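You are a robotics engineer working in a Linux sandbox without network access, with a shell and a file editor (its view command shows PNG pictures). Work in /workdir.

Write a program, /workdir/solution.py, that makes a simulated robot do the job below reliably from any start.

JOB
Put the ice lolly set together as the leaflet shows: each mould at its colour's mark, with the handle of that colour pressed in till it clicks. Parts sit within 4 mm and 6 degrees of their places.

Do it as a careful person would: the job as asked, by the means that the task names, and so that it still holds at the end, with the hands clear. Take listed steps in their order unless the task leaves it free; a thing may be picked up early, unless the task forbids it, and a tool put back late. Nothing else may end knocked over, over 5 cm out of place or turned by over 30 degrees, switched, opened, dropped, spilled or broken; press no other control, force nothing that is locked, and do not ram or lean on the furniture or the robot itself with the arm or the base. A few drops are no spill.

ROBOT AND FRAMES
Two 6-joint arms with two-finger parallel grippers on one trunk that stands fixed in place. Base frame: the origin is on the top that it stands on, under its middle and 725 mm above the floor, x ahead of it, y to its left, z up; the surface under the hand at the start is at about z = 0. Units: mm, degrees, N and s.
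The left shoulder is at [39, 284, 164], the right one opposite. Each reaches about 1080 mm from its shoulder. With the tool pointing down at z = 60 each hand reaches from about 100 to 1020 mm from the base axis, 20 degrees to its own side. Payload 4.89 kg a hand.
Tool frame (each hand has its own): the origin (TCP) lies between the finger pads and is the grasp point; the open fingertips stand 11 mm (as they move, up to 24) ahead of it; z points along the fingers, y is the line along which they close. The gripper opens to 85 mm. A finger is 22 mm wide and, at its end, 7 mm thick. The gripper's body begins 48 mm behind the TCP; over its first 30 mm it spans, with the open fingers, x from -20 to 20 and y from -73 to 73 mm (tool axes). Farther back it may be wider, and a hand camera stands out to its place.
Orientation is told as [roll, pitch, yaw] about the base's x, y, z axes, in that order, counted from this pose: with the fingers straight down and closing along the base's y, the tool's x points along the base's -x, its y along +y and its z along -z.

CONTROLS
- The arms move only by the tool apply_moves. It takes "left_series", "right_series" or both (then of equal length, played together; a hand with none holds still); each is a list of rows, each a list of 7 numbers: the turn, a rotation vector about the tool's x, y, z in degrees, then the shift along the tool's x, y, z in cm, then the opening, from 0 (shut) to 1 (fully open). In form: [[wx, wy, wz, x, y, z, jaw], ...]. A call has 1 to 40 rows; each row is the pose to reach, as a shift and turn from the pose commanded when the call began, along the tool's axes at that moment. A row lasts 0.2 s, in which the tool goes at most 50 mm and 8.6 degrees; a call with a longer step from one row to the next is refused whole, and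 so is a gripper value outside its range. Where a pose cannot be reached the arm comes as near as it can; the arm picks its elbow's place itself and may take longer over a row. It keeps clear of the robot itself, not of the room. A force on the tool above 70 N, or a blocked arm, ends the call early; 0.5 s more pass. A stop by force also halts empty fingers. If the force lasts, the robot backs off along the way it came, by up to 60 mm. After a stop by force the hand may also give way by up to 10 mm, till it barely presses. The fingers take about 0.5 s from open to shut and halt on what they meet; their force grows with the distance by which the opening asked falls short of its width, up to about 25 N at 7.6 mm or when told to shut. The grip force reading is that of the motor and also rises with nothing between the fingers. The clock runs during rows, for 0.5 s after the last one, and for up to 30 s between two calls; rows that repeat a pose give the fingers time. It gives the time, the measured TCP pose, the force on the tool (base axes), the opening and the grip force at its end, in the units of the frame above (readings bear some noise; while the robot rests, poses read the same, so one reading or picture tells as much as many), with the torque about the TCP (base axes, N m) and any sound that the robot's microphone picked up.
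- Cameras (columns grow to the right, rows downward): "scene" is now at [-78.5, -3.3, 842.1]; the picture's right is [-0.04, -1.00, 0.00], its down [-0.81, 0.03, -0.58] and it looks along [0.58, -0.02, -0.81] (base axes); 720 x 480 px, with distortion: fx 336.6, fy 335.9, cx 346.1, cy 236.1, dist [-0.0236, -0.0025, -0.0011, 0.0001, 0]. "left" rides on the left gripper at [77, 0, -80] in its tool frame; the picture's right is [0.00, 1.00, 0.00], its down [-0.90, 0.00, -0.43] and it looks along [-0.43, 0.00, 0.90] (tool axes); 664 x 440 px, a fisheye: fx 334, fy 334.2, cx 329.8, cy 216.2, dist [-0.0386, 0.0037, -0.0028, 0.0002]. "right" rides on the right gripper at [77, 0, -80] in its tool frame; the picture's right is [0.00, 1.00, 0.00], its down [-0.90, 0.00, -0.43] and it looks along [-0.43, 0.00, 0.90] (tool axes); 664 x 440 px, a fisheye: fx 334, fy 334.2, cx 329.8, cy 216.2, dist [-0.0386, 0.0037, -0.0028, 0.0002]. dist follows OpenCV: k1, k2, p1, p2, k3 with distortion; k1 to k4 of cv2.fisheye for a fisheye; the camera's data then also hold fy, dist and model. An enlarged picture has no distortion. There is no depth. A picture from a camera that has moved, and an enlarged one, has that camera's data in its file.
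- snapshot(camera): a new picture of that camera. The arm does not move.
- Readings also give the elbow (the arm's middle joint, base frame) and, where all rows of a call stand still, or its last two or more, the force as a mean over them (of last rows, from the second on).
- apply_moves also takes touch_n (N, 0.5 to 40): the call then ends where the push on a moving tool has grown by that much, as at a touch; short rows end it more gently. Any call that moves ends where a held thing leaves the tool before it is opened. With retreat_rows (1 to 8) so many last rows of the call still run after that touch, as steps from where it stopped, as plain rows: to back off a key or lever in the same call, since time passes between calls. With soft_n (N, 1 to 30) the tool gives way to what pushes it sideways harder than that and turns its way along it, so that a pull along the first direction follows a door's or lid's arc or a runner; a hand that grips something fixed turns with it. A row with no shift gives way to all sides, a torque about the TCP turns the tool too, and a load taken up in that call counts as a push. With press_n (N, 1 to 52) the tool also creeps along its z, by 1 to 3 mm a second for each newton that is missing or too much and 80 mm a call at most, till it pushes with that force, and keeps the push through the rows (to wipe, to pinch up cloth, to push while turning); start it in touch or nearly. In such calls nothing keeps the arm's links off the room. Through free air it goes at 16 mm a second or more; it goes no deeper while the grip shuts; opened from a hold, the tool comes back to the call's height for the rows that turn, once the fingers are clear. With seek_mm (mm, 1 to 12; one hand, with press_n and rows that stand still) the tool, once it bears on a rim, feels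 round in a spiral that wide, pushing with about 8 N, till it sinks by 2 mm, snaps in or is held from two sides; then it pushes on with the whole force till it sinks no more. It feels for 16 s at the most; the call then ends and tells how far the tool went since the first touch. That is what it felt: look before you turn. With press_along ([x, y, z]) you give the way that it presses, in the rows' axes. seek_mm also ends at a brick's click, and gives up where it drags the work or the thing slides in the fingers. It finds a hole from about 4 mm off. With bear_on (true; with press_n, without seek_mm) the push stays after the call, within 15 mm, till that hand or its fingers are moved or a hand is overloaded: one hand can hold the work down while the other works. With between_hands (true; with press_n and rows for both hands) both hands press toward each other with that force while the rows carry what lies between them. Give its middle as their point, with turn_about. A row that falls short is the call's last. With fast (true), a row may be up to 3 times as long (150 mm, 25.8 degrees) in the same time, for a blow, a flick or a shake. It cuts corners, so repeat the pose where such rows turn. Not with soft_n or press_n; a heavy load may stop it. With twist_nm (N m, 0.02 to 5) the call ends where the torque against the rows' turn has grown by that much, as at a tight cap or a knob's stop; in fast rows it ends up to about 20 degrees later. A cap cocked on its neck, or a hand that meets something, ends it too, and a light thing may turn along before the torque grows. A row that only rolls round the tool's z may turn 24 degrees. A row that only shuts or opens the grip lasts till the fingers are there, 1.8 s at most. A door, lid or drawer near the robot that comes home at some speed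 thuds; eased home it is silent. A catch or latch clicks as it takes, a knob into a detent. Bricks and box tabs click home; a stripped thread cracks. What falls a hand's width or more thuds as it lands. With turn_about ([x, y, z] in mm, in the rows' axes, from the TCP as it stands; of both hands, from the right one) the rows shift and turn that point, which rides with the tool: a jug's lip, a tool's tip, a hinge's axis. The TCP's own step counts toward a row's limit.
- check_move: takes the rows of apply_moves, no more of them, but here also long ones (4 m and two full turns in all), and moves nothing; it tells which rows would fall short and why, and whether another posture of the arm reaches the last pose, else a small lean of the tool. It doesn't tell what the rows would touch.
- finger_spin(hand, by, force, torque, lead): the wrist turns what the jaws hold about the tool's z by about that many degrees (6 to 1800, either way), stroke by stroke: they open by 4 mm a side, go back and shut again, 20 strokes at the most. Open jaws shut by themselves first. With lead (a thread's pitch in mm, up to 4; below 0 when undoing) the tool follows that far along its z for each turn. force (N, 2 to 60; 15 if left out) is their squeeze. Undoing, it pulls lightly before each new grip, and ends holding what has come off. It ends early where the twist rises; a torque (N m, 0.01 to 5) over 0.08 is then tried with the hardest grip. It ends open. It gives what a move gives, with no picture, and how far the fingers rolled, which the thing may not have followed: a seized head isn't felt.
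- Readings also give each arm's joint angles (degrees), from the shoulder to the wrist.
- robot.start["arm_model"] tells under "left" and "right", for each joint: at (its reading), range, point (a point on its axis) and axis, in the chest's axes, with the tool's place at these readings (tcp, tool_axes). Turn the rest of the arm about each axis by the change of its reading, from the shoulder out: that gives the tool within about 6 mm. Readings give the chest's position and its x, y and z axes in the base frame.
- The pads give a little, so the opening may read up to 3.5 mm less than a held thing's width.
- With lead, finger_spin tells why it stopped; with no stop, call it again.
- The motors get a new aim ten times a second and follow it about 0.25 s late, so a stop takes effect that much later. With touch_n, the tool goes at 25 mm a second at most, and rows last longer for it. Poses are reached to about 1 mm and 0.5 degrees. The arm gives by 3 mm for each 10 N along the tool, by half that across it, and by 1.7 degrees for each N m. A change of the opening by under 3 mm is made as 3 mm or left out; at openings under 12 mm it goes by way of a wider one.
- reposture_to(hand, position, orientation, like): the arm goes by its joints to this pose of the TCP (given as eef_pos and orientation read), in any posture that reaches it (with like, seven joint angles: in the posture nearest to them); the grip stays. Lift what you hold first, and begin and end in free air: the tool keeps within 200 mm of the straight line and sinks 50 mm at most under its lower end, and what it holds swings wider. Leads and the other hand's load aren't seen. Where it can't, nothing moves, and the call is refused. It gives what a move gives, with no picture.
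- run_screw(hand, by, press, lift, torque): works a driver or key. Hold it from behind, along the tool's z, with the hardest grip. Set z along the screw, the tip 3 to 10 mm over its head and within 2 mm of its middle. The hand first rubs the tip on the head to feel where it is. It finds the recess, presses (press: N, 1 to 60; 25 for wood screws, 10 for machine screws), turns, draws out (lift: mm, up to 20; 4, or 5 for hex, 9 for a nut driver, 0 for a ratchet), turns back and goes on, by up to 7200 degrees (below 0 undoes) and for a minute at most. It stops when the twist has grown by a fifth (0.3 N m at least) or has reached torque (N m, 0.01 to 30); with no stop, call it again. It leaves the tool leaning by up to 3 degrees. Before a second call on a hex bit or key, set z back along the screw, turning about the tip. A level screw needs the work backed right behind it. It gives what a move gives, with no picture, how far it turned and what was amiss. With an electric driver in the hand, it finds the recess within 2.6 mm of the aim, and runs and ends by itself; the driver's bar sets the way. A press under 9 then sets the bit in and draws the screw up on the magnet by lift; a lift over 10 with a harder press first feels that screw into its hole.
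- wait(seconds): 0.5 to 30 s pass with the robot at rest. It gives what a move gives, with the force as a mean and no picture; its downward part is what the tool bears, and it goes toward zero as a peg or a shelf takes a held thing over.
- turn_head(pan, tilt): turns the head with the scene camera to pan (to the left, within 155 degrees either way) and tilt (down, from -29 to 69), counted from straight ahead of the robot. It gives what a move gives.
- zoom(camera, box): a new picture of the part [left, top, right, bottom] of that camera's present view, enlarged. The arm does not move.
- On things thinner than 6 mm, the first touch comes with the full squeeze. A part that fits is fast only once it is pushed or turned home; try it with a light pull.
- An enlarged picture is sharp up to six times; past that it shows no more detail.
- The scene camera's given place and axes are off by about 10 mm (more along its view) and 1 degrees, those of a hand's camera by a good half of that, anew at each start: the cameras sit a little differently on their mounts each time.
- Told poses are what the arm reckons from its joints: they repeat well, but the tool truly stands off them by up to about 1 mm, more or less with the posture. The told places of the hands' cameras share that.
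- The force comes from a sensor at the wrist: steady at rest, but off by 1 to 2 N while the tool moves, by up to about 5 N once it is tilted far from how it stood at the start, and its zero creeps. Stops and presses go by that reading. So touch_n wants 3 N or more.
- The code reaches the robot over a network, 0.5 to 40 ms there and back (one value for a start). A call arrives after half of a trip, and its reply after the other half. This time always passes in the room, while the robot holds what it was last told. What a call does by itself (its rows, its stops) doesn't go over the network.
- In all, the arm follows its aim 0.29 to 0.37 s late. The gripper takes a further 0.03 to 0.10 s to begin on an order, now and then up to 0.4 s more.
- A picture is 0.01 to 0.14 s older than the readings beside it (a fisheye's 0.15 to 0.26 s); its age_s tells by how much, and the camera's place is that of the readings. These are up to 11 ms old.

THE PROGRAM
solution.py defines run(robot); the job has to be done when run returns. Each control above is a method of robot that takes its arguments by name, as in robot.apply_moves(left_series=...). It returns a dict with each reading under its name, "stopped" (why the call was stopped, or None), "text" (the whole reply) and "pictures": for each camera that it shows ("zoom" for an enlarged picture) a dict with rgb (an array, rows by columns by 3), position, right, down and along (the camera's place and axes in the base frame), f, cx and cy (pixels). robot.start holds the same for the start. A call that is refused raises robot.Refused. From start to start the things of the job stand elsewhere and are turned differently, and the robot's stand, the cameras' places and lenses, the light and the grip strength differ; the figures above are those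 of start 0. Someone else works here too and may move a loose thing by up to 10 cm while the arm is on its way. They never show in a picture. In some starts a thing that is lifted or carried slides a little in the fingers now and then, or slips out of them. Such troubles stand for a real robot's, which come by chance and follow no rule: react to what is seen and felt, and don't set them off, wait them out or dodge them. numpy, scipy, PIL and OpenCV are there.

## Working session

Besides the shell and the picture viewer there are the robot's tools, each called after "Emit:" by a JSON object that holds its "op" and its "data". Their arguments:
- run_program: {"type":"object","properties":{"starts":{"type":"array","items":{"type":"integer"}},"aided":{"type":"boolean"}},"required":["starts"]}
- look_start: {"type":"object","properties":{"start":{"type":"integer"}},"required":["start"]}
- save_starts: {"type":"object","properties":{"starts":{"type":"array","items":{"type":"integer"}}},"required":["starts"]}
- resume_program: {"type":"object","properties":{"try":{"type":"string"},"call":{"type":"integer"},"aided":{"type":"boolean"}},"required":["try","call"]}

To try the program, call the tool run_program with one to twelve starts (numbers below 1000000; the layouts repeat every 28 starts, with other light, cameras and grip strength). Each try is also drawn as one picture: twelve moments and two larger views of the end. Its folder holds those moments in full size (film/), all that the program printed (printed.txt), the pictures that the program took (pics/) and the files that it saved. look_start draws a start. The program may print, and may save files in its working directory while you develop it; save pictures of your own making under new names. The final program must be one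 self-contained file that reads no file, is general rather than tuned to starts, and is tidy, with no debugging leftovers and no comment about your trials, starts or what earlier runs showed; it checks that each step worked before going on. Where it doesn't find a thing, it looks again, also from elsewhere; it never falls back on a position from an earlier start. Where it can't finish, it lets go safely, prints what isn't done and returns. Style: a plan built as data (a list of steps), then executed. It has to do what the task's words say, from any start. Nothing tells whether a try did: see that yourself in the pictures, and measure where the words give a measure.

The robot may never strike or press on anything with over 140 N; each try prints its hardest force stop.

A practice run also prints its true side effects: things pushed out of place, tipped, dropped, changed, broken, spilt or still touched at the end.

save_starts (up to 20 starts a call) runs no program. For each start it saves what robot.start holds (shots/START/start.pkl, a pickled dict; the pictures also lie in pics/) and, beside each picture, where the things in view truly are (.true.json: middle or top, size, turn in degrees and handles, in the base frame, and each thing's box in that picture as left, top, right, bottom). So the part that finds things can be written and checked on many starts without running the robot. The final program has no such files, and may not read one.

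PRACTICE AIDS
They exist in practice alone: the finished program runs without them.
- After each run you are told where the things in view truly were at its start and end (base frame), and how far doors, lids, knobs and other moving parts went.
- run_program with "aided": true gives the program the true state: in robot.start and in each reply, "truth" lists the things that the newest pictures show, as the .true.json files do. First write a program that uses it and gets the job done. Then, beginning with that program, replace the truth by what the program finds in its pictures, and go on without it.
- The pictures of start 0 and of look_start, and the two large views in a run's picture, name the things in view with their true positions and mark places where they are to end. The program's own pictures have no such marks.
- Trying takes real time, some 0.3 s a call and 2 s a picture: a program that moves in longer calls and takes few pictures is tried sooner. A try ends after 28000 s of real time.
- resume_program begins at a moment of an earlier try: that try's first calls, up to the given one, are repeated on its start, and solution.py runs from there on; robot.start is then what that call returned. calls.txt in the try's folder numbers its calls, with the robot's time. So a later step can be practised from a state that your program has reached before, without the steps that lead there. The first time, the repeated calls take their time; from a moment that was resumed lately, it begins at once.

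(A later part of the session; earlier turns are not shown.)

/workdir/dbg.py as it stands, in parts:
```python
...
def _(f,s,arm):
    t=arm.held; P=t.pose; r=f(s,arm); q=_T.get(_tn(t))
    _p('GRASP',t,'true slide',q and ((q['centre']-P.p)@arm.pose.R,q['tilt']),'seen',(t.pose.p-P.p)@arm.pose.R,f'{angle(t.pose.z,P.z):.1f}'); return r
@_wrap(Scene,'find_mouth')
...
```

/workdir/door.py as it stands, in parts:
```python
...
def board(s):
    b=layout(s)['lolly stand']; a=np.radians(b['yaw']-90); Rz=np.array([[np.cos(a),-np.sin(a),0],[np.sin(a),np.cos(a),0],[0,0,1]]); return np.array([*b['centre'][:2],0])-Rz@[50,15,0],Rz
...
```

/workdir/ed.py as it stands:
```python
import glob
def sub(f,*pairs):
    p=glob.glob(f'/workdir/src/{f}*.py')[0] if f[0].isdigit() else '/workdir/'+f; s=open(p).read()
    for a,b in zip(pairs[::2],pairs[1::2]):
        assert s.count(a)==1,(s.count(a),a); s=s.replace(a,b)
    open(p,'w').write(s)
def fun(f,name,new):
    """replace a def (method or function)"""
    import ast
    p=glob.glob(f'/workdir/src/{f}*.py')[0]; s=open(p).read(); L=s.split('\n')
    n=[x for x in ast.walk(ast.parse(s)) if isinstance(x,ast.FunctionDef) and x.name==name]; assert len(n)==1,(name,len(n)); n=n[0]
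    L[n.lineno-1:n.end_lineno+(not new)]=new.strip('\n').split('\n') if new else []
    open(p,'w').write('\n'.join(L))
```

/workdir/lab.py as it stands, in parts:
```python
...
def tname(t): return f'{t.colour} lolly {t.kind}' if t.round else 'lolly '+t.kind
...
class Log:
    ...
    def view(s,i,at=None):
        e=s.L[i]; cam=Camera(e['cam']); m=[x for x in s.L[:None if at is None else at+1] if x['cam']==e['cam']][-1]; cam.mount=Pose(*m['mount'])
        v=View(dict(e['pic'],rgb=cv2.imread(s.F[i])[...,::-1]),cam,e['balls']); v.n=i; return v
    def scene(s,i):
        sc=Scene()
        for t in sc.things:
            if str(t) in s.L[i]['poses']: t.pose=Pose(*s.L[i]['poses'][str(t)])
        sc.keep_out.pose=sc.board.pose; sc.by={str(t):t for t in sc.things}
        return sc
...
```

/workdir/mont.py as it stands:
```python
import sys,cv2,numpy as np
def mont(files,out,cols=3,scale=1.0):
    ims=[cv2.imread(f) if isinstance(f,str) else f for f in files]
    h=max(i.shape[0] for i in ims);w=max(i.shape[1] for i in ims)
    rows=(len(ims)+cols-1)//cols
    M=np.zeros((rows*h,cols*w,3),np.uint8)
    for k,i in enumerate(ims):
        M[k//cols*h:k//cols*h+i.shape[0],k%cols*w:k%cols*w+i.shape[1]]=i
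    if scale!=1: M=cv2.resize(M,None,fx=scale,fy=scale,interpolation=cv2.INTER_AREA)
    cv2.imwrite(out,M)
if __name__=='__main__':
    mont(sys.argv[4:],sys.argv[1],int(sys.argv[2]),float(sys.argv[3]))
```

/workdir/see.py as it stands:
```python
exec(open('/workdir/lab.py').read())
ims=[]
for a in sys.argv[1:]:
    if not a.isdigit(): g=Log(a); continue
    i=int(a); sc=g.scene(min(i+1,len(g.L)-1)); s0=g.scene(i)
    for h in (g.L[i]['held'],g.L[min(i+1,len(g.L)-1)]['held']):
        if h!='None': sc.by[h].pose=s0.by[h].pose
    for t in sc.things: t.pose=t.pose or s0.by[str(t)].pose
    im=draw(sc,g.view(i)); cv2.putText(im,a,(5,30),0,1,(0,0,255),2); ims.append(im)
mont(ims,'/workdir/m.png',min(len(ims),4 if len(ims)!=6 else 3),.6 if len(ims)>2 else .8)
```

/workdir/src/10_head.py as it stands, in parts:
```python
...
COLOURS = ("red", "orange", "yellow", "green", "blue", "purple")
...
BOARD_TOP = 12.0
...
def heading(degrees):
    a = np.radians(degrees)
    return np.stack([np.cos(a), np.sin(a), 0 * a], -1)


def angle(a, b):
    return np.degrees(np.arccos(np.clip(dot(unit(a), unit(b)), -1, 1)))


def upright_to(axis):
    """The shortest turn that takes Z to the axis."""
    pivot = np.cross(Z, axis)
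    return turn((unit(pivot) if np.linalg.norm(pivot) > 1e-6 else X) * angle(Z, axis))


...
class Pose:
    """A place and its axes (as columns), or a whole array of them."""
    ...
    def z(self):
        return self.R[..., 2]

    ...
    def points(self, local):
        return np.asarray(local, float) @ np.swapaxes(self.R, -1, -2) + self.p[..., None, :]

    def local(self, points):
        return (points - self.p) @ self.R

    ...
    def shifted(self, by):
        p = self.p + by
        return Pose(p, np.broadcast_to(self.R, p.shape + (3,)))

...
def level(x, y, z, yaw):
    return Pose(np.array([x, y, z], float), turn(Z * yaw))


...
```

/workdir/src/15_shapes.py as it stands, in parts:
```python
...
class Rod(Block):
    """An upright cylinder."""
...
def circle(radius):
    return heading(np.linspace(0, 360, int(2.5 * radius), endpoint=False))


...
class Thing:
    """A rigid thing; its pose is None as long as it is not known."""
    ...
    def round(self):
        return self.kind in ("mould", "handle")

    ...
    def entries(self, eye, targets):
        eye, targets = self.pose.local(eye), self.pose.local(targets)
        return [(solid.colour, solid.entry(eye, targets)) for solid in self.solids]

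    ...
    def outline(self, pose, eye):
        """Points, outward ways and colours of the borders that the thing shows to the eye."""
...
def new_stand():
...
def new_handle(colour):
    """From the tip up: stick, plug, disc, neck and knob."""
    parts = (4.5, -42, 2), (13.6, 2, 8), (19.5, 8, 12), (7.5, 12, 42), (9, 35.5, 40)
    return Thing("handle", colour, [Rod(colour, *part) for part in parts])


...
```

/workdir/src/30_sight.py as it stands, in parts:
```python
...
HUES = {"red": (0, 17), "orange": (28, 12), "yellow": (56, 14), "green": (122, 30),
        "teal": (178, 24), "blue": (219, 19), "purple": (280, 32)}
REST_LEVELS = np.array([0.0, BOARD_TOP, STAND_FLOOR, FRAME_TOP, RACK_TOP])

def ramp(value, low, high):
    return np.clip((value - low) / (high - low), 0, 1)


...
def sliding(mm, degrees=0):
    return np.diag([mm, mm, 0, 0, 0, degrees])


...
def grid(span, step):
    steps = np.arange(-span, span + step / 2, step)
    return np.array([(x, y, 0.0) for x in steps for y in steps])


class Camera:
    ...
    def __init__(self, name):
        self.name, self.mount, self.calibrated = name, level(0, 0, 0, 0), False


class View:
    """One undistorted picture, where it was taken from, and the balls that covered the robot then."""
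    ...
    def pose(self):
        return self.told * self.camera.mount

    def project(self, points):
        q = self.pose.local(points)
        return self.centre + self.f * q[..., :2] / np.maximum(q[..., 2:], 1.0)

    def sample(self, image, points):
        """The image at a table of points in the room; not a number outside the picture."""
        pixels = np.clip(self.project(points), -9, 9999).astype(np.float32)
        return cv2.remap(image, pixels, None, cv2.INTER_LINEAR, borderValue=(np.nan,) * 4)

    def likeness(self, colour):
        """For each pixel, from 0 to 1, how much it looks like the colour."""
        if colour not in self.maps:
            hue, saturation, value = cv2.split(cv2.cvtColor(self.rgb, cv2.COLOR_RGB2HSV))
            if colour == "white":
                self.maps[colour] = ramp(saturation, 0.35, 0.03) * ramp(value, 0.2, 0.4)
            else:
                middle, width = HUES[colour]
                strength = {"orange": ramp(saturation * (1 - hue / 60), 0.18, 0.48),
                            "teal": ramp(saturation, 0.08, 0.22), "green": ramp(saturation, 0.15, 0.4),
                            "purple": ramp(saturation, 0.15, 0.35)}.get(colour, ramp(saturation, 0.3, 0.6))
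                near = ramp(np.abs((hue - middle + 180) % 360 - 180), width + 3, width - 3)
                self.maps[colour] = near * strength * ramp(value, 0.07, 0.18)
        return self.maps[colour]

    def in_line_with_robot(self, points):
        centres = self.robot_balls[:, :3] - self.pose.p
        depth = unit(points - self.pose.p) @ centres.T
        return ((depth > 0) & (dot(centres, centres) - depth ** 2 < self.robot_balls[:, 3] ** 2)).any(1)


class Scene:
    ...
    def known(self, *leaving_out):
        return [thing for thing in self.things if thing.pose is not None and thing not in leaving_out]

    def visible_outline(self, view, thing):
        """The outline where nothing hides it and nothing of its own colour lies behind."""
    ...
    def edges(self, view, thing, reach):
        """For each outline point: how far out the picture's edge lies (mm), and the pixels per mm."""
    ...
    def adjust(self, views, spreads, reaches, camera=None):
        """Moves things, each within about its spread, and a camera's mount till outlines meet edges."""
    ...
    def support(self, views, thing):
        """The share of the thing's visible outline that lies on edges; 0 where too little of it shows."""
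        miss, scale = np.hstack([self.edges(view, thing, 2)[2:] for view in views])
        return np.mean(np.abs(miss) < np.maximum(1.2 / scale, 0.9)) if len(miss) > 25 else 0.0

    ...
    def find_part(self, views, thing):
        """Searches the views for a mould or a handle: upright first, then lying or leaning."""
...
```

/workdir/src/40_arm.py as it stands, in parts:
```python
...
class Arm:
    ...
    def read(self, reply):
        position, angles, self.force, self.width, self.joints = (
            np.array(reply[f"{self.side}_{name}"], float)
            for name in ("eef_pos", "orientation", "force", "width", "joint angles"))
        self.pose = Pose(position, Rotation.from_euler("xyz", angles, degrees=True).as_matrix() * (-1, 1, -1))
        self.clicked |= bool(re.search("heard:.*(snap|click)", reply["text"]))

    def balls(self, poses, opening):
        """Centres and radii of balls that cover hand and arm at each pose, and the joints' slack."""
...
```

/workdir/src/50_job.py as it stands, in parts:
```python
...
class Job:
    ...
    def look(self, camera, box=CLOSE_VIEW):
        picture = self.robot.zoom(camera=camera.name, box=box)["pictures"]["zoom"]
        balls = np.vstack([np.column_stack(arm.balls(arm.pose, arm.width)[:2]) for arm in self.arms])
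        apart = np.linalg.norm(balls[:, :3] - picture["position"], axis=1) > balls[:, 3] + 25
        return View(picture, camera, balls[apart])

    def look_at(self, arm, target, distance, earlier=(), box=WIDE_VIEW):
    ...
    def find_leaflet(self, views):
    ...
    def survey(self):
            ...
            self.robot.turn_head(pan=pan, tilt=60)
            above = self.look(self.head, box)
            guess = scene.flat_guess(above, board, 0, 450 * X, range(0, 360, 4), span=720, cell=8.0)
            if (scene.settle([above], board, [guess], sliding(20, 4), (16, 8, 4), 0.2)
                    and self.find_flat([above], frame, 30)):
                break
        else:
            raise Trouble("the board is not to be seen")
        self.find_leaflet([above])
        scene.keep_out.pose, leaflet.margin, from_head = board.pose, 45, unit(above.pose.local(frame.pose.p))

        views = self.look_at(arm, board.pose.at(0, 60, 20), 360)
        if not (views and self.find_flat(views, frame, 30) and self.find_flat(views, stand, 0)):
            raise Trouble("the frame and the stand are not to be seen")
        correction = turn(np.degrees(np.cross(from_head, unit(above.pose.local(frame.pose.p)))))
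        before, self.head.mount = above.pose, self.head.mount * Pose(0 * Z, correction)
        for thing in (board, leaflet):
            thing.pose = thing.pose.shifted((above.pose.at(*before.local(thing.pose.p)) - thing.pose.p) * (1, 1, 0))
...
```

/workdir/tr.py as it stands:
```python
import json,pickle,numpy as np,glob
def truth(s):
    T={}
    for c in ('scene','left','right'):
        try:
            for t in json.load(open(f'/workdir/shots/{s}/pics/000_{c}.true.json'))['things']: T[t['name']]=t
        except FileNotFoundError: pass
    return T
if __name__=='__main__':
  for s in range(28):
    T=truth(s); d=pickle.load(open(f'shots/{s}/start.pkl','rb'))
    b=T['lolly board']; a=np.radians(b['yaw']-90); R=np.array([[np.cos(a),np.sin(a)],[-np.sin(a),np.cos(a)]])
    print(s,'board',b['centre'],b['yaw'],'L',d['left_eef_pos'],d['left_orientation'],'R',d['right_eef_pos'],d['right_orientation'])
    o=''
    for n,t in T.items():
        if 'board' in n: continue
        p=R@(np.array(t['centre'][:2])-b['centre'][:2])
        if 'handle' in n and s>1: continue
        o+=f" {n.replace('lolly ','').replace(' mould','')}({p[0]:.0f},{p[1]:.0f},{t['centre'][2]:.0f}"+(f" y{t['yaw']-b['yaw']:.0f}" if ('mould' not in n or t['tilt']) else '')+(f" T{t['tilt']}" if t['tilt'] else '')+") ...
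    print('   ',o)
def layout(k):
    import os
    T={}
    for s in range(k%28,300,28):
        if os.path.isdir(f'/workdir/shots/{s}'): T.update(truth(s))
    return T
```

```bash
cd /workdir; for s in 0 2 3 4; do echo "== $s"; grep -E "GRASP|!!| False | end" runs/016_start$s/log.txt | sed -e 's/array//g; s/  */ /g; s/ mould/M/; s/ handle/H/; s/true slide//' | grep -vE "GRASP.*\(\(\[ ?-?0\.[0-9]? ?, ?-?0\.[0-9]? ?, ?-?[01]\.[0-9]? ?\]\), [01]\) seen \[0. 0. 0.\]" | cut -c1-120; done
```

```text
== 0
 47 GRASP frame  (([-0.4, 0.3, -0.5]), 0) seen [ 0.2 0.5 -0.1] 0.1
 203 GRASP blueM  (([-1. , 1. , -0.1]), 1) seen [0. 0. 0.] 0.0
 310 GRASP orangeH  (([-0.4, -1. , 0. ]), 1) seen [0. 0. 0.] 0.0
 368 GRASP greenH  (([-1.1, -0.3, -0.8]), 1) seen [-0.9 -0. 0.5] 1.4
 397 GRASP blueH  (([-0.2, -1.2, 0.3]), 2) seen [0. 0. 0.] 0.0
 450 end
== 2
 27 # find_part [0, 1, 2, 3, 4, 5] False purpleM: None true ([465.0, -280.0, 48.0], 0)
 35 # find_part [0, 1, 2, 3, 4, 5] False purpleM: None true ([465.0, -280.0, 48.0], 0)
 38 # find_part [0, 1, 2, 3, 4, 5] False yellowH: None true ([530.0, 250.0, 64.0], 0)
 47 # find_part [0, 1, 2, 3, 4, 5] False yellowH: None true ([530.0, 250.0, 64.0], 0)
 82 GRASP frame  (([ 0.3, -0.9, -0.4]), 1) seen [ 0.1 0.3 -0.4] 0.1
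 151 GRASP orangeM  (([-2.7, -0.1, 0.8]), 0) seen [-1.3 0. 0.1] 2.5
 181 GRASP yellowM  (([-1.2, 0.2, 0.3]), 0) seen [-0.8 -0. 2.1] 1.5
 211 GRASP greenM  (([-1.2, -0.2, -0.5]), 0) seen [0. 0. 0.] 0.0
 241 GRASP blueM  (([-1.3, 0.6, 0. ]), 0) seen [-0.8 0. 2.5] 1.5
 268 GRASP purpleM  (([-0.4, 0.6, 0.2]), 0) seen [-0.7 -0. 2.3] 1.3
 280 GRASP purpleM  (([ 0.2, 0.8, -2.1]), 2) seen [0. 0. 0.] 0.0
 293 GRASP purpleM  (([ 0.1, 0.1, -2.6]), 2) seen [0. 0. 0.] 0.0
 304 GRASP purpleM  (([ 0.1, 0.5, -2.3]), 2) seen [0. 0. 0.] 0.0
 314 !! TROUBLE the purpleM does not go in
 337 GRASP purpleM  (([-1.2, 0.4, 0. ]), 0) seen [-0.7 -0. 2. ] 1.5
 348 GRASP purpleM  (([-0.4, 0.8, -1.8]), 2) seen [0. 0. 0.] 0.0
 360 GRASP purpleM  (([-0.2, -0.2, -1.8]), 3) seen [0. 0. 0.] 0.0
 371 GRASP purpleM  (([ 0.4, 0.2, -1.8]), 3) seen [0. 0. 0.] 0.0
 381 !! TROUBLE the purpleM does not go in
 405 GRASP purpleM  (([-1.6, 0.3, -0.7]), 0) seen [-0.8 0. 2. ] 1.6
 474 GRASP orangeH  (([-1.3, -0.8, 0.3]), 1) seen [0. 0. 0.] 0.0
 502 # follow_part [45] False 0.15 yellowH: err [ 0.8 1.4 -2.3] tilt 1.1/0
 502 !! TROUBLE the yellowH is not where it was
 502 end
== 3
 25 # find_part [0, 1, 2, 3, 4, 5] False redM: None true ([415.0, -416.0, 36.0], 0)
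 34 # find_part [0, 1, 2, 3, 4, 5] False redM: None true ([415.0, -416.0, 36.0], 0)
 77 GRASP frame  (([ 0.8, -0.1, 1.8]), 0) seen [0.2 0. 1.6] 0.1
 190 !! TROUBLE the yellowM slipped out of the fingers
 240 GRASP greenM  (([-2.2, 0.5, 0.1]), 1) seen [-1.4 0. -0.7] 2.7
 309 # stands_upright [33] False 0.96 purpleM: err [ 3.5 0.6 -6.4] tilt 4.2/0
 403 GRASP orangeH  (([ 0.3, -0.9, -0.3]), 2) seen [0. 0. 0.] 0.0
 466 !! TROUBLE the yellowH did not click
 489 GRASP yellowH  (([ 0.1, 0. , -1. ]), 1) seen [-6.2 -0. 0.6] 9.3
 513 !! MOVED yellow lollyH [548.0, -62.0, 187.0] [556.0, -59.0, 189.0] 8
 513 GRASP yellowH  (([ 6.3, 0.3, -1.7]), 8) seen [0. 0. 0.] 0.0
 538 !! TROUBLE the yellowH does not sit in its place
 538 end
== 4
 89 GRASP frame  (([-0.1, 1.1, -0.4]), 1) seen [ 0. 0.4 -0.3] 0.1
 137 GRASP redM  (([-0.8, 0.5, -0.7]), 0) seen [-0.8 -0. 1.9] 1.5
 148 GRASP redM  (([ 0.7, 0.1, -2.1]), 3) seen [0. 0. 0.] 0.0
 287 GRASP blueM  (([-1.7, -0.6, 0. ]), 0) seen [-1.1 -0. -0.7] 2.2
 304 # stands_upright [28] False 0.84 purpleM: err [ 2.2 2.1 -7. ] tilt 4.0/0
 357 GRASP redH  (([-0.6, -0.7, -0.3]), 1) seen [-1. 0. 0.3] 1.4
 389 GRASP orangeH  (([ 1.1, -0.4, 0.2]), 1) seen [0. 0. 0.] 0.0
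 422 !! TROUBLE the orangeH did not click
 444 GRASP orangeH  (([-1. , 0.6, -0.6]), 1) seen [0. 0. 0.] 0.0
 482 GRASP yellowH  (([-2.3, 0.1, 0.4]), 1) seen [0. 0. 0.] 0.0
 497 # stands_upright [47] False 0.98 greenH: err [ 0.4 -1.2 -4.3] tilt 0.4/0
 547 GRASP blueH  (([-0.5, 1.2, -0.4]), 1) seen [0. 0. 0.] 0.0
 579 GRASP purpleH  (([-0.2, 1.3, -0.3]), 0) seen [-1. 0. 0.4] 1.5
 601 end
```

```bash
cd /workdir && cat > lg.sh <<'E'
#!/bin/bash
# lg.sh run t0 t1
awk -v a=$2 -v b=$3 '$1>=a && $1<=b' $(ls -d runs/*$1 | tail -1)/log.txt | grep -v "set_opening.*w [0-9.]* *$" | sed -e 's/array//g; s/  */ /g; s/\[ /[/g; s/ q \[[^]]*\]//; s/stopped in row \([0-9]*\) ([a-z]* hand)/stop/; s/the force on the tool changed by as much as was asked/touch/' | grep -v "^ *[0-9]* pic" | cut -c1-${4:-230}
E
chmod +x lg.sh; ./lg.sh 016_start2 266 292; echo; ./lg.sh 016_start3 178 200; echo; ./lg.sh 016_start3 428 470; echo;  ./lg.sh 016_start4 388 424; python see.py 016_start2 2 45 016_start3 $(grep -B3 "489 GRASP" runs/016_start3/log.txt | grep pic | awk '{print $3}') 016_start2 4
```

```text
 267 l travel [549. 96. 183.] d [0.2 -0. 0. ] tilt 0 F [0.3 -0.4 -0.2] w 35.1 
 268 # check_grasp [27] True 0.87 purple mould: err [-0.4 -0.5 -2.1] tilt 1.1/0
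 268 GRASP purple mould true slide (([-0.4, 0.6, 0.2]), 0) seen [-0.7 -0. 2.3] 1.3
 268 # seat [27] True 0.99 stand: err [-1. 1.2] tilt 0.0/0 yaw 0.02
 269 l travel [549. 96.2 181.1] d [-0.1 -0.2 0.2] tilt 1 F [-0.1 0. -0.3] w 35.1 
 271 l seat [549. 96.2 140.1] d [-0.2 -0.1 -0.2] tilt 1 F [-0.3 0. -0.4] w 35.1 
 272 l seat [549. 96.2 140.1] d [-0.2 -0.1 -0. ] tilt 1 F [-0.2 0.1 -0.3] w 35.1 
 276 l lower [549. 96.2 88.1] d [0.2 -0.3 33.3] tilt 1 F [0.3 -0.1 0.8] w 35.1 {'touch_n': 8.0} ['stop: touch; the commanded pose now l']
 279 l seat [549. 96.2 186.1] d [0.5 0.3 0.1] tilt 1 F [-0.4 0.7 -1.2] w 35.1 
 280 l travel [549. 96.2 186.1] d [0.5 0.3 -0.1] tilt 1 F [-0.2 0.6 -1. ] w 35.1 
 280 # check_grasp [28] True 0.89 purple mould: err [-0.7 -0.3 -2.5] tilt 0.6/2
 280 GRASP purple mould true slide (([0.2, 0.8, -2.1]), 2) seen [0. 0. 0.] 0.0
 280 # seat [28] True 0.97 stand: err [-1.1 1.5] tilt 0.0/0 yaw 0.00
 282 l travel [548.9 96.5 181.1] d [-0.7 0.1 -0.4] tilt 1 F [0.3 -0.4 -0.5] w 35.1 
 283 l seat [548.9 96.5 140.1] d [-0.2 -0.1 0.1] tilt 1 F [0. -0.2 0.1] w 35.1 
 284 l seat [548.9 96.5 140.1] d [0.6 -0.1 -0.2] tilt 1 F [-0.2 0.1 -0.4] w 35.1 
 288 l lower [548.9 96.5 88.1] d [0.8 -0.7 33.3] tilt 1 F [0.7 -0.7 0.5] w 35.1 {'touch_n': 8.0} ['stop: touch; the commanded pose now l']
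 291 l seat [548.9 96.5 186.1] d [-0.1 0.5 -0.4] tilt 1 F [-0.4 -0.1 -1.2] w 35.1 
 292 l travel [548.9 96.5 186.1] d [-0.1 0.4 0.4] tilt 1 F [0.1 0.1 -1.1] w 35.1 

 178 == choose yellow mould left 0>0 cost 1 [550.2 -60.1 58. ]
 179 l travel [480.9 -169.1 153.7] d [-0.3 -0.5 0.3] tilt 0 F [0.1 0.8 0.2] w 47.7 
 181 # follow_part [17] True 1.00 yellow mould: err [0. 0.6 0.2] tilt 0.9/0
 181 # stands_upright [17] True 1.00 yellow mould: err [-0.1 0.4 0. ] tilt 0.0/0
 181 # mouth 0.18 yellow mould: err [-0.1 0.4 0. ] tilt 0.0/0
 183 l travel [480.9 -168.6 125. ] d [0.2 -0.1 -0.2] tilt 0 F [-0.1 0. 0.3] w 55.2 
 185 l lower [480.9 -168.6 77. ] d [-0.1 -0.1 -0.1] tilt 0 F [-0.2 0.7 0.5] w 55.2 {'touch_n': 6} 
 190 l pick_up [480.7 -168.7 173.1] d [-0.2 0.1 -18.4] tilt 0 F [-0.5 0.5 -0.6] w 0.0 ['TROUBLE the yellow mould slipped out of the fingers']
 190 !! TROUBLE the yellow mould slipped out of the fingers
 192 l lower [480.5 -168.6 180. ] d [0. -0.2 -0.1] tilt 0 F [0.2 0.2 -0.3] w 12.0 {'touch_n': 25} 
 193 l travel [502.2 -45.1 272.1] d [0. 0.7 0. ] tilt 0 F [-0.1 -0.1 -0.8] w 12.0 
 195 # find_part [19, 18] True 0.93 yellow mould: err [-0.2 0.3 -2.6] tilt 0.2/0
 195 == choose yellow mould left 0>0 cost 1 [550.2 -60.1 58. ]
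 197 l travel [480.8 -168.6 151.2] d [-0.7 -0.9 -0.5] tilt 0 F [0. 0.9 0.3] w 12.0 
 199 # follow_part [20] True 1.00 yellow mould: err [-0.4 0.7 -0. ] tilt 0.7/0
 199 # stands_upright [20] True 1.00 yellow mould: err [-0.5 0.5 0. ] tilt 0.0/0
 199 # mouth 0.18 yellow mould: err [-0.5 0.5 0. ] tilt 0.0/0

 431 l pick_up [530.2 251.1 201.6] d [-0.5 -0.1 0.3] tilt 0 F [-0.1 0.5 -0.6] w 17.6 
 434 l travel [549.6 -58.6 224. ] d [1.3 -0.4 -1.1] tilt 0 F [-0.2 1. -0.2] w 17.6 
 434 # check_grasp [45] True 0.67 yellow handle: err [0.8 0.8 -0.6] tilt 0.7/1
 434 GRASP yellow handle true slide (([0.6, 0.3, 0.3]), 1) seen [0. 0. 0.] 0.0
 434 # seat [45] True 0.56 yellow mould: err [-1.7 -3.2 -0. ] tilt 0.0/0
 436 l travel [548.6 -61.6 218.6] d [0.7 0.3 0.6] tilt 0 F [-0.2 0.5 -0.3] w 17.6 
 437 l seat [548.6 -61.6 185.6] d [-0.2 0.4 -0.1] tilt 0 F [-0.3 0.2 -0.3] w 17.6 
 438 l seat [548.6 -61.6 185.6] d [-0.2 0.5 -0.2] tilt 0 F [-0.4 0. 0.1] w 17.6 
 444 l lower [548.6 -61.6 121.6] d [0.6 -1.2 7.9] tilt 0 F [0. 0.2 1.9] w 17.6 {'touch_n': 8.0} ['stop: touch; the commanded pose now l']
 448 l press [549.2 -62.8 129.5] d [1.2 -0.3 -1. ] tilt 0 F [-0.7 1.8 19. ] w 17.6 {'press_n': 20} 
 454 l press [550.4 -63.1 128.5] d [1. -0.2 -0.8] tilt 1 F [-3.2 4. 49.4] w 17.6 {'press_n': 50} 
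 457 l ease_off [551.4 -63.3 145. ] d [-1.7 -0.1 -17.2] tilt 1 F [0.2 0.1 14.7] w 17.6 {'touch_n': 40} 
 459 l ease_off [549.7 -63.4 132.9] d [-0.4 0.6 -4.8] tilt 0 F [0.9 -0.5 4.8] w 17.6 {'touch_n': 40} 
 462 l ease_off [549.3 -62.8 129.7] d [-0.9 -0.3 -1.3] tilt 0 F [0.5 -0.1 0.8] w 17.6 {'touch_n': 40} 
 465 l release [548.5 -63. 227.2] d [0.3 0.1 0.8] tilt 0 F [-0.2 0.4 -0.8] w 30.0 
 466 # seat [46] True 0.92 yellow handle: err [-0.3 0.8 -1. ] tilt 0.0/0
 466 !! TROUBLE the yellow handle did not click
 467 == choose yellow handle left 0>0 cost 6 [548.3 -62.2 86. ]
 468 l travel [549.7 -61.2 204. ] d [0.3 0.4 -0.2] tilt 0 F [-0.4 0. 0.1] w 42.0 
 469 # follow_part [47] True 0.94 yellow handle: err [0.7 1.6 -2.9] tilt 0.4/0

 389 l travel [548.5 -115.4 224. ] d [-1.2 -0.5 -0.1] tilt 0 F [-0.4 0.8 0.5] w 17.5 
 389 # check_grasp [37] True 0.83 orange handle: err [0.4 1.4 -0.4] tilt 0.5/1
 389 GRASP orange handle true slide (([1.1, -0.4, 0.2]), 1) seen [0. 0. 0.] 0.0
 389 # seat [37] True 0.71 orange mould: err [-0.3 -2.6 -0. ] tilt 0.0/0
 391 l travel [548.7 -116.7 219.7] d [0.7 1.2 -0.5] tilt 0 F [-1. 0.9 0.2] w 17.5 
 392 l seat [548.7 -116.7 186.7] d [-0.1 -0.2 0.3] tilt 0 F [-1.3 1.2 0. ] w 17.5 
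 393 l seat [548.7 -116.7 186.7] d [-0.2 -0.2 0.3] tilt 0 F [-1.2 1.3 0.1] w 17.5 
 398 l lower [548.7 -116.7 122.7] d [0.8 -0.3 7. ] tilt 0 F [-0.6 1.8 1.7] w 17.5 {'touch_n': 8.0} ['stop: touch; the commanded pose now l']
 403 l press [549.5 -117. 129.7] d [0.6 -0.5 -0.6] tilt 0 F [-1.7 4.4 18.2] w 17.5 {'press_n': 20} 
 409 l press [550.1 -117.5 129.1] d [1.2 -0.3 -1.1] tilt 1 F [-3.8 10. 49.9] w 17.5 {'press_n': 50} 
 413 l ease_off [551.3 -117.8 145.4] d [-0.3 -0.2 -17. ] tilt 1 F [1.2 3.1 14.6] w 17.5 {'touch_n': 40} 
 415 l ease_off [551. -118. 133.5] d [-1.1 0. -4.7] tilt 0 F [0.2 1.9 5.5] w 17.5 {'touch_n': 40} 
 417 l ease_off [549.9 -118. 130.7] d [-0.4 0.4 -1.8] tilt 0 F [0.6 1.1 2.5] w 17.5 {'touch_n': 40} 
 422 l release [549.4 -117.7 227.8] d [-0.1 0.1 0.1] tilt 0 F [-0.6 0.5 -0.2] w 29.5 
 422 # seat [38] True 0.97 orange handle: err [0.9 -0.1 -1. ] tilt 0.0/0
 422 !! TROUBLE the orange handle did not click
 424 == choose orange handle left 0>0 cost 6 [548.7 -116.6 86. ]
 424 l travel [549.9 -114.1 204. ] d [-0.6 0.5 0.4] tilt 0 F [-0.5 1.3 0.5] w 41.5 
```

View /workdir/m.png

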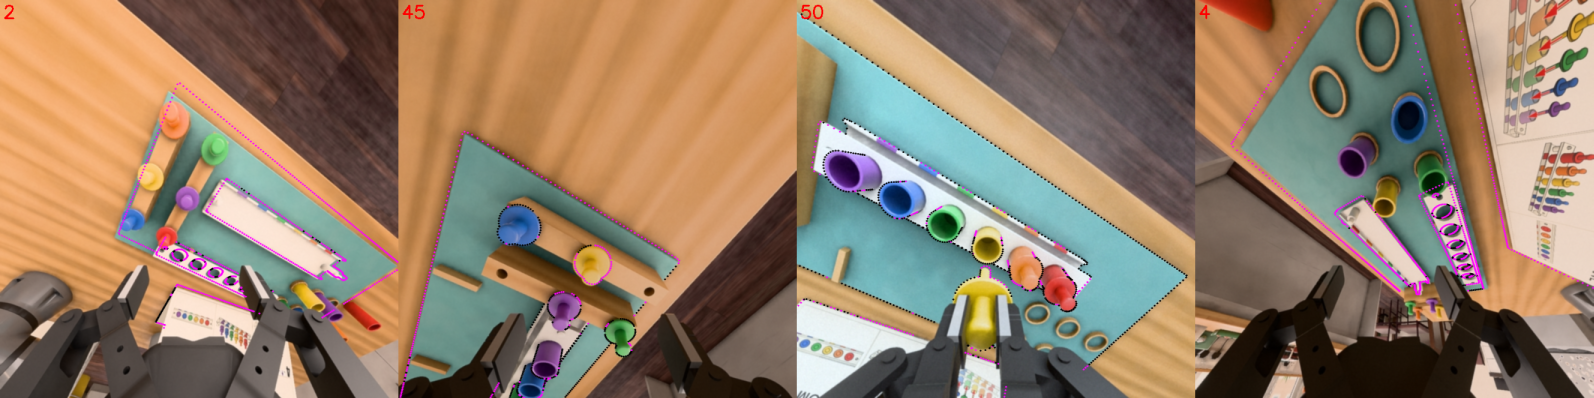

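```bash
cd /workdir && cat > t7.py <<'E'
exec(open('/workdir/lab.py').read())
def inside(sc,v,t,col=None):
    P,o,c=t.outline(t.pose,v.pose.p); P=(P-2.5*o)[c==t.colour]
    ok=~v.in_line_with_robot(P)
    for ot in sc.known(t):
        for _,e in ot.entries(v.pose.p,P): ok&=e>.98
    x=v.sample(v.rgb,P[None])[0][ok]; x=x[np.isfinite(x[:,0])]
    return x if len(x)>15 else None
def hsv(x): return cv2.cvtColor(x[None].astype(np.float32),cv2.COLOR_RGB2HSV)[0]
for n in sys.argv[1:]:
    g=Log(n); print(n)
    for cam in ('left','right'):
        T=[];H={c:[] for c in COLOURS+('white',)}
        for i in range(7,len(g.L)):
            if g.L[i]['cam']!=cam: continue
            sc=g.scene(i); v=g.view(i,len(g.L)); m=v.likeness('teal')>.5
            if m.mean()<.03: continue
            t=np.median(v.rgb[m],0); T.append(np.r_[t/t[1],t[1]])
            for p in sc.parts+[sc.frame]:
                x=p.pose and inside(sc,v,p)
                if x is not None: H[p.colour].append(hsv(x))
        if not T: continue
        print(' ',cam,'teal r,b,g',np.percentile(T,(5,50,95),axis=0).T[[0,2,3]].round(2).tolist())
        print('    ',' | '.join(f"{c[0]} h{np.percentile((np.vstack(h)[:,0]+30)%360-30,(5,50,95)).round().astype(int)} s{(np.percentile(np.vstack(h)[:,1],(5,50))*100).astype(int)}" for c,h in H.items() if h and c[0] in 'royw'))
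E
python t7.py 016_start0 016_start2 016_start3 016_start4; for s in 0 2 3 4; do grep -E "snap" runs/016_start$s/log.txt | grep -oE "\{[^}]*\}" | tr '\n' ' '; echo; done
```

```text
016_start0
  left teal r,b,g [[0.67, 0.67, 0.69], [0.99, 0.99, 0.99], [0.39, 0.48, 0.54]]
     r h[ 1  4 25] s[31 67] | o h[20 24 29] s[35 69] | y h[41 44 49] s[33 62] | w h[  4  28 219] s[1 5]
016_start2
  left teal r,b,g [[0.73, 0.73, 0.75], [0.92, 0.93, 0.94], [0.49, 0.57, 0.61]]
     r h[ 4  5 13] s[50 75] | o h[18 22 28] s[43 68] | y h[36 40 46] s[42 63] | w h[20 25 34] s[12 15]
016_start3
  left teal r,b,g [[0.63, 0.65, 0.67], [1.02, 1.02, 1.03], [0.52, 0.69, 0.77]]
     r h[-1  2 10] s[29 56] | o h[19 24 30] s[24 55] | y h[46 49 57] s[23 53] | w h[  1 190 237] s[0 4]
  right teal r,b,g [[0.67, 0.69, 0.7], [1.01, 1.02, 1.02], [0.64, 0.7, 0.8]]
     r h[-1  2  9] s[32 58] | o h[18 23 28] s[31 54] | y h[37 45 48] s[28 46] | w h[ -7  66 254] s[0 3]
016_start4
  left teal r,b,g [[0.71, 0.72, 0.73], [0.94, 0.94, 0.95], [0.62, 0.68, 0.76]]
     r h[3 5 8] s[47 67] | o h[20 23 27] s[40 63] | y h[38 43 49] s[37 54] | w h[16 33 65] s[ 1 11]
  right teal r,b,g [[0.68, 0.69, 0.7], [0.97, 0.97, 0.98], [0.65, 0.76, 0.81]]
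     r h[ 3  5 16] s[33 61] | o h[23 28 32] s[28 62] | y h[43 52 60] s[24 59] | w h[  7  59 291] s[0 0]
{'press_n': 20} {'touch_n': 8.0} {'touch_n': 8.0} {'touch_n': 8.0} {'press_n': 20} {'touch_n': 8.0} 
{'press_n': 20} {'press_n': 20} 
{'press_n': 20} {'touch_n': 8.0} {'press_n': 20} 
{'touch_n': 8.0} {'press_n': 20} {'touch_n': 8.0} {'press_n': 20} {'press_n': 20} {'press_n': 20} 
```

```bash
cd /workdir && cat >> lab.py <<'E'
def tscene(g,i):
    sc=g.scene(i)
    for t in sc.parts:
        q=g.L[i]['truth'].get(tname(t))
        if q and q['tilt']<4 and str(t)!=g.L[i]['held']: t.pose=Pose(np.array(q['centre']),np.eye(3))
    return sc
_lv=Log.view
def _view(s,i,at=None):
    v=_lv(s,i,at); b=s.scene(max(i,1)).board
    if hasattr(v,'balance') and b.pose: v.balance(b.pose)
    return v
Log.view=_view
E
cat > t8.py <<'E'
exec(open('/workdir/lab.py').read())
exec(os.environ.get('X',''))
from collections import defaultdict
rng=np.random.default_rng(0); ALL=defaultdict(list); worst=[]
for n in sys.argv[1:]:
    g=Log(n); S=defaultdict(list)
    for i,e in enumerate(g.L):
        if e['tag'] not in('examine','check_grasp'): continue
        sc=tscene(g,i); v=g.view(i)
        for t in sc.parts:
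            if t.pose is None or str(t)==e['held'] or t.pose.z[2]<.999: continue
            q=v.pose.local(t.pose.p)
            if np.linalg.norm(q)>290 or angle(q,Z)>30 or len(sc.visible_outline(v,t)[0])<45: continue
            P=t.pose; t.pose=P.shifted(2*heading(rng.uniform(0,360))); sc.adjust([v],{t:sliding(5)},(4,2,1.5))
            r=(sc.support([v],t),np.linalg.norm(t.pose.p-P.p)); t.pose=P
            S[t.colour[0]+t.kind[0]].append(r); ALL[t.colour[0]+t.kind[0]].append(r); worst.append((round(r[0],2),round(r[1],1),n,i,str(t)))
    print(n,' '.join(f'{k} {np.min(np.array(S[k])[:,0])*100:.0f}/{np.max(np.array(S[k])[:,1]):.1f}' for k in sorted(S)))
print('mean',' '.join(f'{k} {np.mean(np.array(ALL[k])[:,0])*100:.0f}/{np.mean(np.array(ALL[k])[:,1]):.2f}' for k in sorted(ALL)))
pickle.dump(worst,open('worst.pkl','wb'))
E
R="016_start0 016_start2 016_start3 016_start4"; time python t8.py $R
python - <<'E'
from ed import *
sub('30','''        self.name, self.mount, self.calibrated = name, level(0, 0, 0, 0), False''','''        self.name, self.mount, self.gains, self.calibrated = name, level(0, 0, 0, 0), 1.0, False''',
'''    def likeness(self, colour):''','''    def balance(self, board):
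        """Takes out the camera's colour cast, which shows in the tint of the board at that pose."""
        top = board.points([grid(140, 10) * (1, 2.3, 0) + BOARD_TOP * Z])
        samples = self.sample(self.rgb, top)[self.sample(self.likeness("teal"), top) > 0.3]
        if len(samples) > 30:
            gains = BOARD_TINT / np.median(samples, 0)
            self.camera.gains = gains / gains.min()
        self.rgb, self.maps = np.minimum(self.rgb * self.camera.gains, 1).astype(np.float32), {}

    def likeness(self, colour):''','''REST_LEVELS =''','''BOARD_TINT = np.array([0.66, 1, 1.015])
REST_LEVELS =''','''            if colour == "white":
''','''            if colour == "dark":
                self.maps[colour] = 1 - self.rgb.mean(-1)
            elif colour == "white":
''','"teal": (178, 24)','"teal": (177, 26)')
sub('50','''        return View(picture, camera, balls[apart])
''','''        view = View(picture, camera, balls[apart])
        if self.scene.board.pose:
            view.balance(self.scene.board.pose)
        return view
''','''        self.find_leaflet([above])
''','''        above.balance(board.pose)
        self.find_leaflet([above])
''')
E
python t8.py $R
python - <<'E'
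from ed import *
fun('15','new_mould','''
def new_mould(colour):
    """A tube with a chamfered foot and a dark mouth."""
    return Thing("mould", colour, [Rod(colour, 17.5, -34, 36), Rod(colour, 15.5, -36, -34), Rod("dark", 14, 36, 36.1)])
''')
E
python t8.py $R
```

```text
016_start0 bh 94/1.6 bm 69/2.6 gh 80/1.0 gm 67/1.6 oh 92/1.4 om 54/2.3 ph 63/1.5 pm 82/1.2 rh 86/1.0 rm 86/1.2 yh 75/1.5 ym 94/0.3
016_start2 bh 94/1.1 bm 34/4.3 gh 75/2.1 gm 94/1.3 oh 90/1.2 om 94/0.5 ph 65/1.2 pm 63/3.1 rh 83/1.2 rm 72/2.5 yh 41/1.2 ym 69/1.9
016_start3 bh 96/0.5 bm 77/0.9 gh 82/0.9 gm 61/2.1 oh 96/0.6 om 52/4.1 ph 98/0.6 pm 59/2.8 rh 98/0.6 rm 50/2.1 yh 88/0.8 ym 100/0.8
016_start4 bh 91/1.4 bm 67/2.2 gh 79/1.4 gm 81/0.4 oh 92/0.6 om 48/5.1 ph 51/1.5 pm 49/3.0 rh 82/2.0 rm 62/2.5 yh 46/1.2 ym 96/0.3
mean bh 97/0.89 bm 80/1.34 gh 86/1.39 gm 80/0.91 oh 92/0.94 om 74/1.59 ph 87/0.94 pm 81/1.24 rh 90/0.93 rm 74/1.43 yh 82/0.87 ym 93/0.80
016_start0 bh 94/1.6 bm 90/0.7 gh 80/1.0 gm 63/2.3 oh 98/1.4 om 83/0.8 ph 66/1.6 pm 80/1.1 rh 88/1.0 rm 82/1.1 yh 77/1.6 ym 94/0.3
016_start2 bh 96/1.1 bm 46/3.9 gh 77/1.7 gm 96/1.3 oh 90/1.2 om 81/0.4 ph 63/1.2 pm 56/4.4 rh 79/1.2 rm 69/2.6 yh 76/1.2 ym 76/1.9
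016_start3 bh 90/0.5 bm 83/0.9 gh 79/0.9 gm 65/2.1 oh 94/0.6 om 56/4.2 ph 96/0.6 pm 57/2.9 rh 92/0.7 rm 53/2.1 yh 88/0.8 ym 98/0.8
016_start4 bh 94/1.5 bm 94/0.7 gh 79/1.4 gm 69/0.7 oh 92/0.6 om 33/5.1 ph 50/2.0 pm 49/3.1 rh 84/2.0 rm 61/2.6 yh 41/1.2 ym 96/0.3
mean bh 97/0.90 bm 86/1.05 gh 84/1.16 gm 81/1.15 oh 93/0.93 om 68/1.70 ph 87/1.00 pm 76/1.43 rh 90/0.94 rm 68/1.50 yh 87/0.88 ym 94/0.81
016_start0 bh 92/1.6 bm 83/2.0 gh 79/1.0 gm 71/2.1 oh 98/1.4 om 75/1.2 ph 65/1.6 pm 56/1.6 rh 88/1.0 rm 74/1.2 yh 77/1.6 ym 98/1.3
016_start2 bh 96/1.1 bm 48/2.2 gh 72/1.9 gm 93/1.5 oh 90/1.2 om 79/1.8 ph 63/1.2 pm 70/2.0 rh 79/1.2 rm 62/1.5 yh 76/1.2 ym 80/2.5
016_start3 bh 92/0.5 bm 89/1.0 gh 84/0.9 gm 74/0.8 oh 94/0.6 om 78/1.3 ph 96/0.6 pm 62/0.8 rh 98/0.6 rm 63/0.6 yh 88/0.8 ym 82/0.9
016_start4 bh 96/1.4 bm 85/2.0 gh 81/1.3 gm 76/2.3 oh 92/0.6 om 64/2.1 ph 52/2.1 pm 65/2.0 rh 82/2.0 rm 71/1.7 yh 41/1.2 ym 81/2.1
mean bh 97/0.90 bm 87/1.11 gh 84/1.20 gm 88/0.93 oh 93/0.94 om 88/0.88 ph 87/1.01 pm 80/1.08 rh 91/0.94 rm 80/0.85 yh 87/0.87 ym 94/0.89
real	0m11.892s
user	0m11.698s
sys	0m0.597s
```

```bash
cd /workdir && cat >> lab.py <<'E'
def crop(sc,v,t,size=200,half=50,txt=''):
    c=v.project(t.pose.p); r=half*v.f/v.pose.local(t.pose.p)[2]; z=size/2/r
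    im=cv2.warpAffine((v.rgb[...,::-1]*255).astype(np.uint8),np.array([[z,0,size/2-z*c[0]],[0,z,size/2-z*c[1]]]),(size,size))
    P,o,m,s=sc.edges(v,t,2)
    for p,ok in zip((v.project(P)-c)*z+size/2,np.abs(m)<np.maximum(1.2/s,.9)): cv2.circle(im,tuple(np.round(p*8).astype(int)),7,(0,0,0) if ok else (255,0,255),-1,cv2.LINE_AA,3)
    cv2.putText(im,txt,(2,14),0,.5,(0,0,255),1); return im
E
cat > t9.py <<'E'
exec(open('/workdir/lab.py').read())
W=pickle.load(open('worst.pkl','rb')); ims=[]; seen=set()
for w in sorted(W)[:40]+sorted(W,key=lambda w:-w[1]):
    if (w[2],w[4]) in seen or len(ims)>=12 or (len(ims)>=7 and w[1]<1.9): continue
    seen.add((w[2],w[4])); g=Log(w[2]); sc=tscene(g,w[3]); ims.append(crop(sc,g.view(w[3]),sc.by[w[4]],250,42,f'{w[0]} {w[1]} {w[2][-2:]} {w[3]}'))
mont(ims,'m.png',6)
E
python t9.py
```

```text
(no output)
```

View /workdir/m.png

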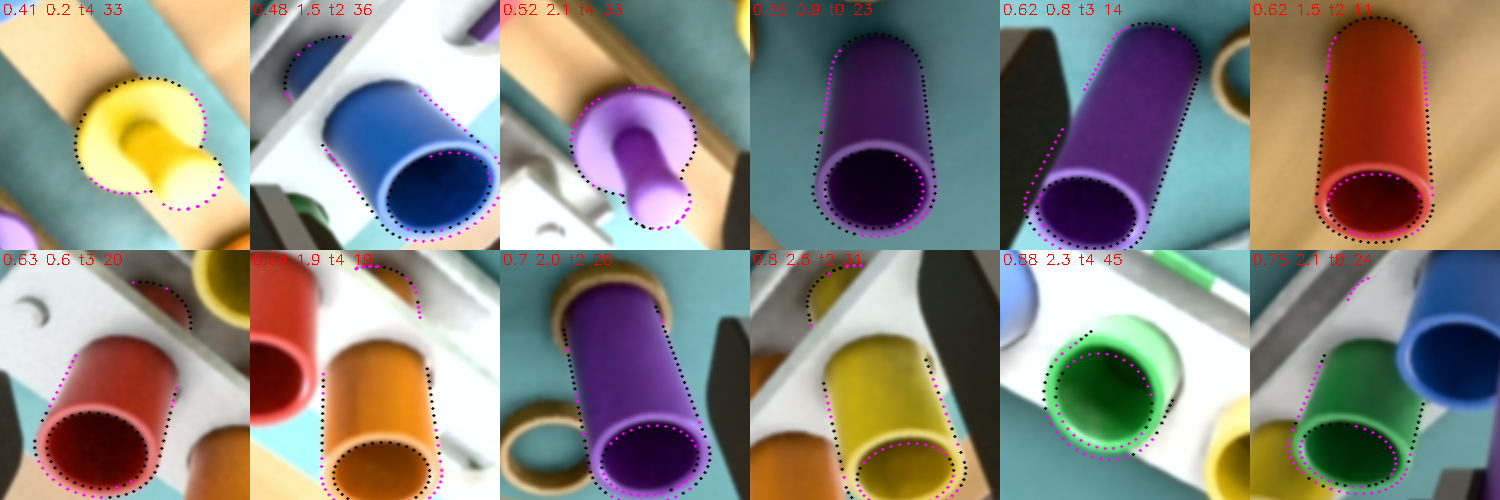

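```bash
cd /workdir && python - <<'E'
from ed import *
sub('t8.py',"            r=(sc","""            p,o,m,s=sc.edges(v,t,2); c=sc.visible_outline(v,t)[2]; l=t.pose.local(p)
            for a,b,cc in zip(l,m,c): B[t.kind[0]+('D' if cc=='dark' else f'{np.hypot(*a[:2]):.0f}_{"t" if a[2]>35.1 else "b" if a[2]<-33 else "m"}')].append(b)
            r=(sc""","worst=[]","worst=[]; B=defaultdict(list)","pickle.dump","print('bias',{k:(round(float(np.nanmedian(b)),2),round(float(np.isfinite(b).mean()),2),len(b)) for k,b in sorted(B.items()) if len(b)>50})\npickle.dump","    print(n,","    if os.environ.get('V'): print(n,",
"print('mean'","print('min',' '.join(f'{k} {np.min(np.array(ALL[k])[:,0])*100:.0f}/{np.max(np.array(ALL[k])[:,1]):.1f}' for k in sorted(ALL)))\nprint('mean'")
E
R="016_start0 016_start2 016_start3 016_start4"; python t8.py $R
python - <<'E'
from ed import *
sub('30','''                strength = {"orange": ramp(saturation * (1 - hue / 60), 0.18, 0.48),''','''                saturation = saturation * (1 + ramp(value, 0.8, 1) * (colour != "orange"))
                strength = {"orange": ramp(saturation * (1 - hue / 60), 0.18, 0.48),''')
sub('15','Rod("dark", 14, 36, 36.1)','Rod("dark", 14.4, 35.5, 35.6)','Rod(colour, 17.5, -34, 36)','Rod(colour, 17.4, -34, 35.5)')
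E
python t8.py $R
```

```text
min bh 92/1.6 bm 48/2.2 gh 72/1.9 gm 71/2.3 oh 90/1.4 om 64/2.1 ph 52/2.1 pm 56/2.0 rh 79/2.0 rm 62/1.7 yh 41/1.6 ym 80/2.5
mean bh 97/0.90 bm 87/1.11 gh 84/1.20 gm 88/0.93 oh 93/0.94 om 88/0.88 ph 87/1.01 pm 80/1.08 rh 91/0.94 rm 80/0.85 yh 87/0.87 ym 94/0.89
bias {'h19_m': (-0.23, 0.98, 1019), 'h20_m': (-0.24, 0.98, 1950), 'h8_t': (0.01, 0.89, 131), 'h9_t': (-0.12, 0.93, 639), 'm17_b': (-0.72, 0.86, 301), 'm17_m': (-0.37, 0.94, 1106), 'm17_t': (0.0, 0.96, 1499), 'm18_b': (-0.74, 0.82, 316), 'm18_m': (-0.35, 0.95, 1530), 'm18_t': (0.02, 0.95, 1630), 'mD': (0.0, 0.99, 4411)}
min bh 92/1.6 bm 72/2.4 gh 72/1.5 gm 80/1.9 oh 90/1.4 om 49/1.5 ph 58/1.6 pm 73/1.3 rh 79/2.0 rm 70/1.0 yh 73/1.6 ym 76/1.6
mean bh 98/0.90 bm 91/0.89 gh 86/1.05 gm 91/0.78 oh 93/0.94 om 88/0.72 ph 87/0.95 pm 86/0.73 rh 91/0.94 rm 87/0.67 yh 95/0.87 ym 91/0.79
bias {'h19_m': (-0.21, 0.98, 1026), 'h20_m': (-0.23, 0.98, 1944), 'h8_t': (0.09, 0.93, 132), 'h9_t': (-0.12, 0.97, 641), 'm17_b': (-0.15, 0.87, 610), 'm17_m': (-0.14, 0.97, 2641), 'm17_t': (0.03, 0.96, 3125), 'mD': (-0.2, 0.99, 4532)}
```

```bash
cd /workdir && python - <<'E'
from ed import *
sub('30','(1 + ramp(value, 0.8, 1) * (colour != "orange"))','(1 + ramp(value, 0.8, 1) * (0.5 if colour == "orange" else 1))')
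sub('15','Rod("dark", 14.4','Rod("dark", 14.2','(19.5, 8, 12)','(19.3, 8, 12)')
E
R="016_start0 016_start2 016_start3 016_start4"; python t8.py $R | head -2
cat > t10.py <<'E'
exec(open('/workdir/lab.py').read())
ims=[]
for n in sys.argv[1:]:
    g=Log(n); k=next(i for i,e in enumerate(g.L) if e['slots']); sc=g.scene(k); V=[g.view(i,k) for i in range(k)]; o=n; t0=time.time()
    V[0].camera.mount=Pose(*g.L[k]['mounts']['scene']) if 'mounts' in g.L[k] else V[0].camera.mount
    if 'mounts' not in g.L[k]: sc.adjust(V[:1],{t:sliding(0) for t in (sc.board,sc.stand,sc.frame,sc.leaflet)},(30,20,12,8,4,2),V[0].camera)
    sc.stand.solids=new_stand().solids
    for t in sc.parts: t.pose=None
    for t in sc.parts:
        r=sc.find_part(V,t); q=g.L[k-1]['truth'][tname(t)]
        if not r or np.linalg.norm(t.pose.p-q['centre'])>4 or sc.support(V,t)<.72:
            o+=f' | {t} {r and ((t.pose.p-q["centre"]).round(),round(sc.support(V,t),2))}'
            P=t.pose; t.pose=Pose(np.array(q['centre']),upright_to(heading(q['yaw']+90.) if q['tilt']>45 else Z)); o+=str([round(float(sc.support([v],t)),2) for v in V]); ims+=[crop(sc,v,t) for v in V[:8]]+[np.zeros((9,9,3),np.uint8)]*(8-len(V)); t.pose=P
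    print(o,f'{time.time()-t0:.0f}s')
if ims: mont(ims[:32],'m.png',8)
E
python t10.py $R
```

```text
min bh 90/1.7 bm 69/2.2 gh 70/1.7 gm 75/2.1 oh 92/1.4 om 63/1.7 ph 54/1.9 pm 73/1.4 rh 85/2.0 rm 71/1.0 yh 73/1.6 ym 84/1.7
mean bh 98/0.93 bm 92/0.93 gh 89/1.08 gm 91/0.79 oh 96/0.93 om 90/0.71 ph 89/0.97 pm 85/0.81 rh 93/0.91 rm 87/0.64 yh 94/0.89 ym 95/0.78
016_start0 4s
016_start2 | orange mould (array([-0., -1., -2.]), np.float64(0.69))[0.34, 0.71, 0.47, 0.0, 0.0, 0.71] | purple mould False[0.47, 0.65, 0.7, 0.0, 0.77, 0.6] 10s
016_start3 | red mould False[0.66, 0.66, 0.63, 0.0, 0.0, 0.59] | orange mould (array([-0.,  0., -1.]), np.float64(0.66))[0.6, 0.58, 0.0, 0.0, 0.79, 0.63] | yellow handle (array([ 0., -0., -0.]), np.float64(0.72))[0.79, 1.0, 1.0, 0.65, 0.33, 0.0] 10s
016_start4 | red mould False[0.66, 0.66, 0.29, 0.0, 0.63] | orange mould False[0.61, 0.72, 0.28, 0.0, 0.39] 13s
```

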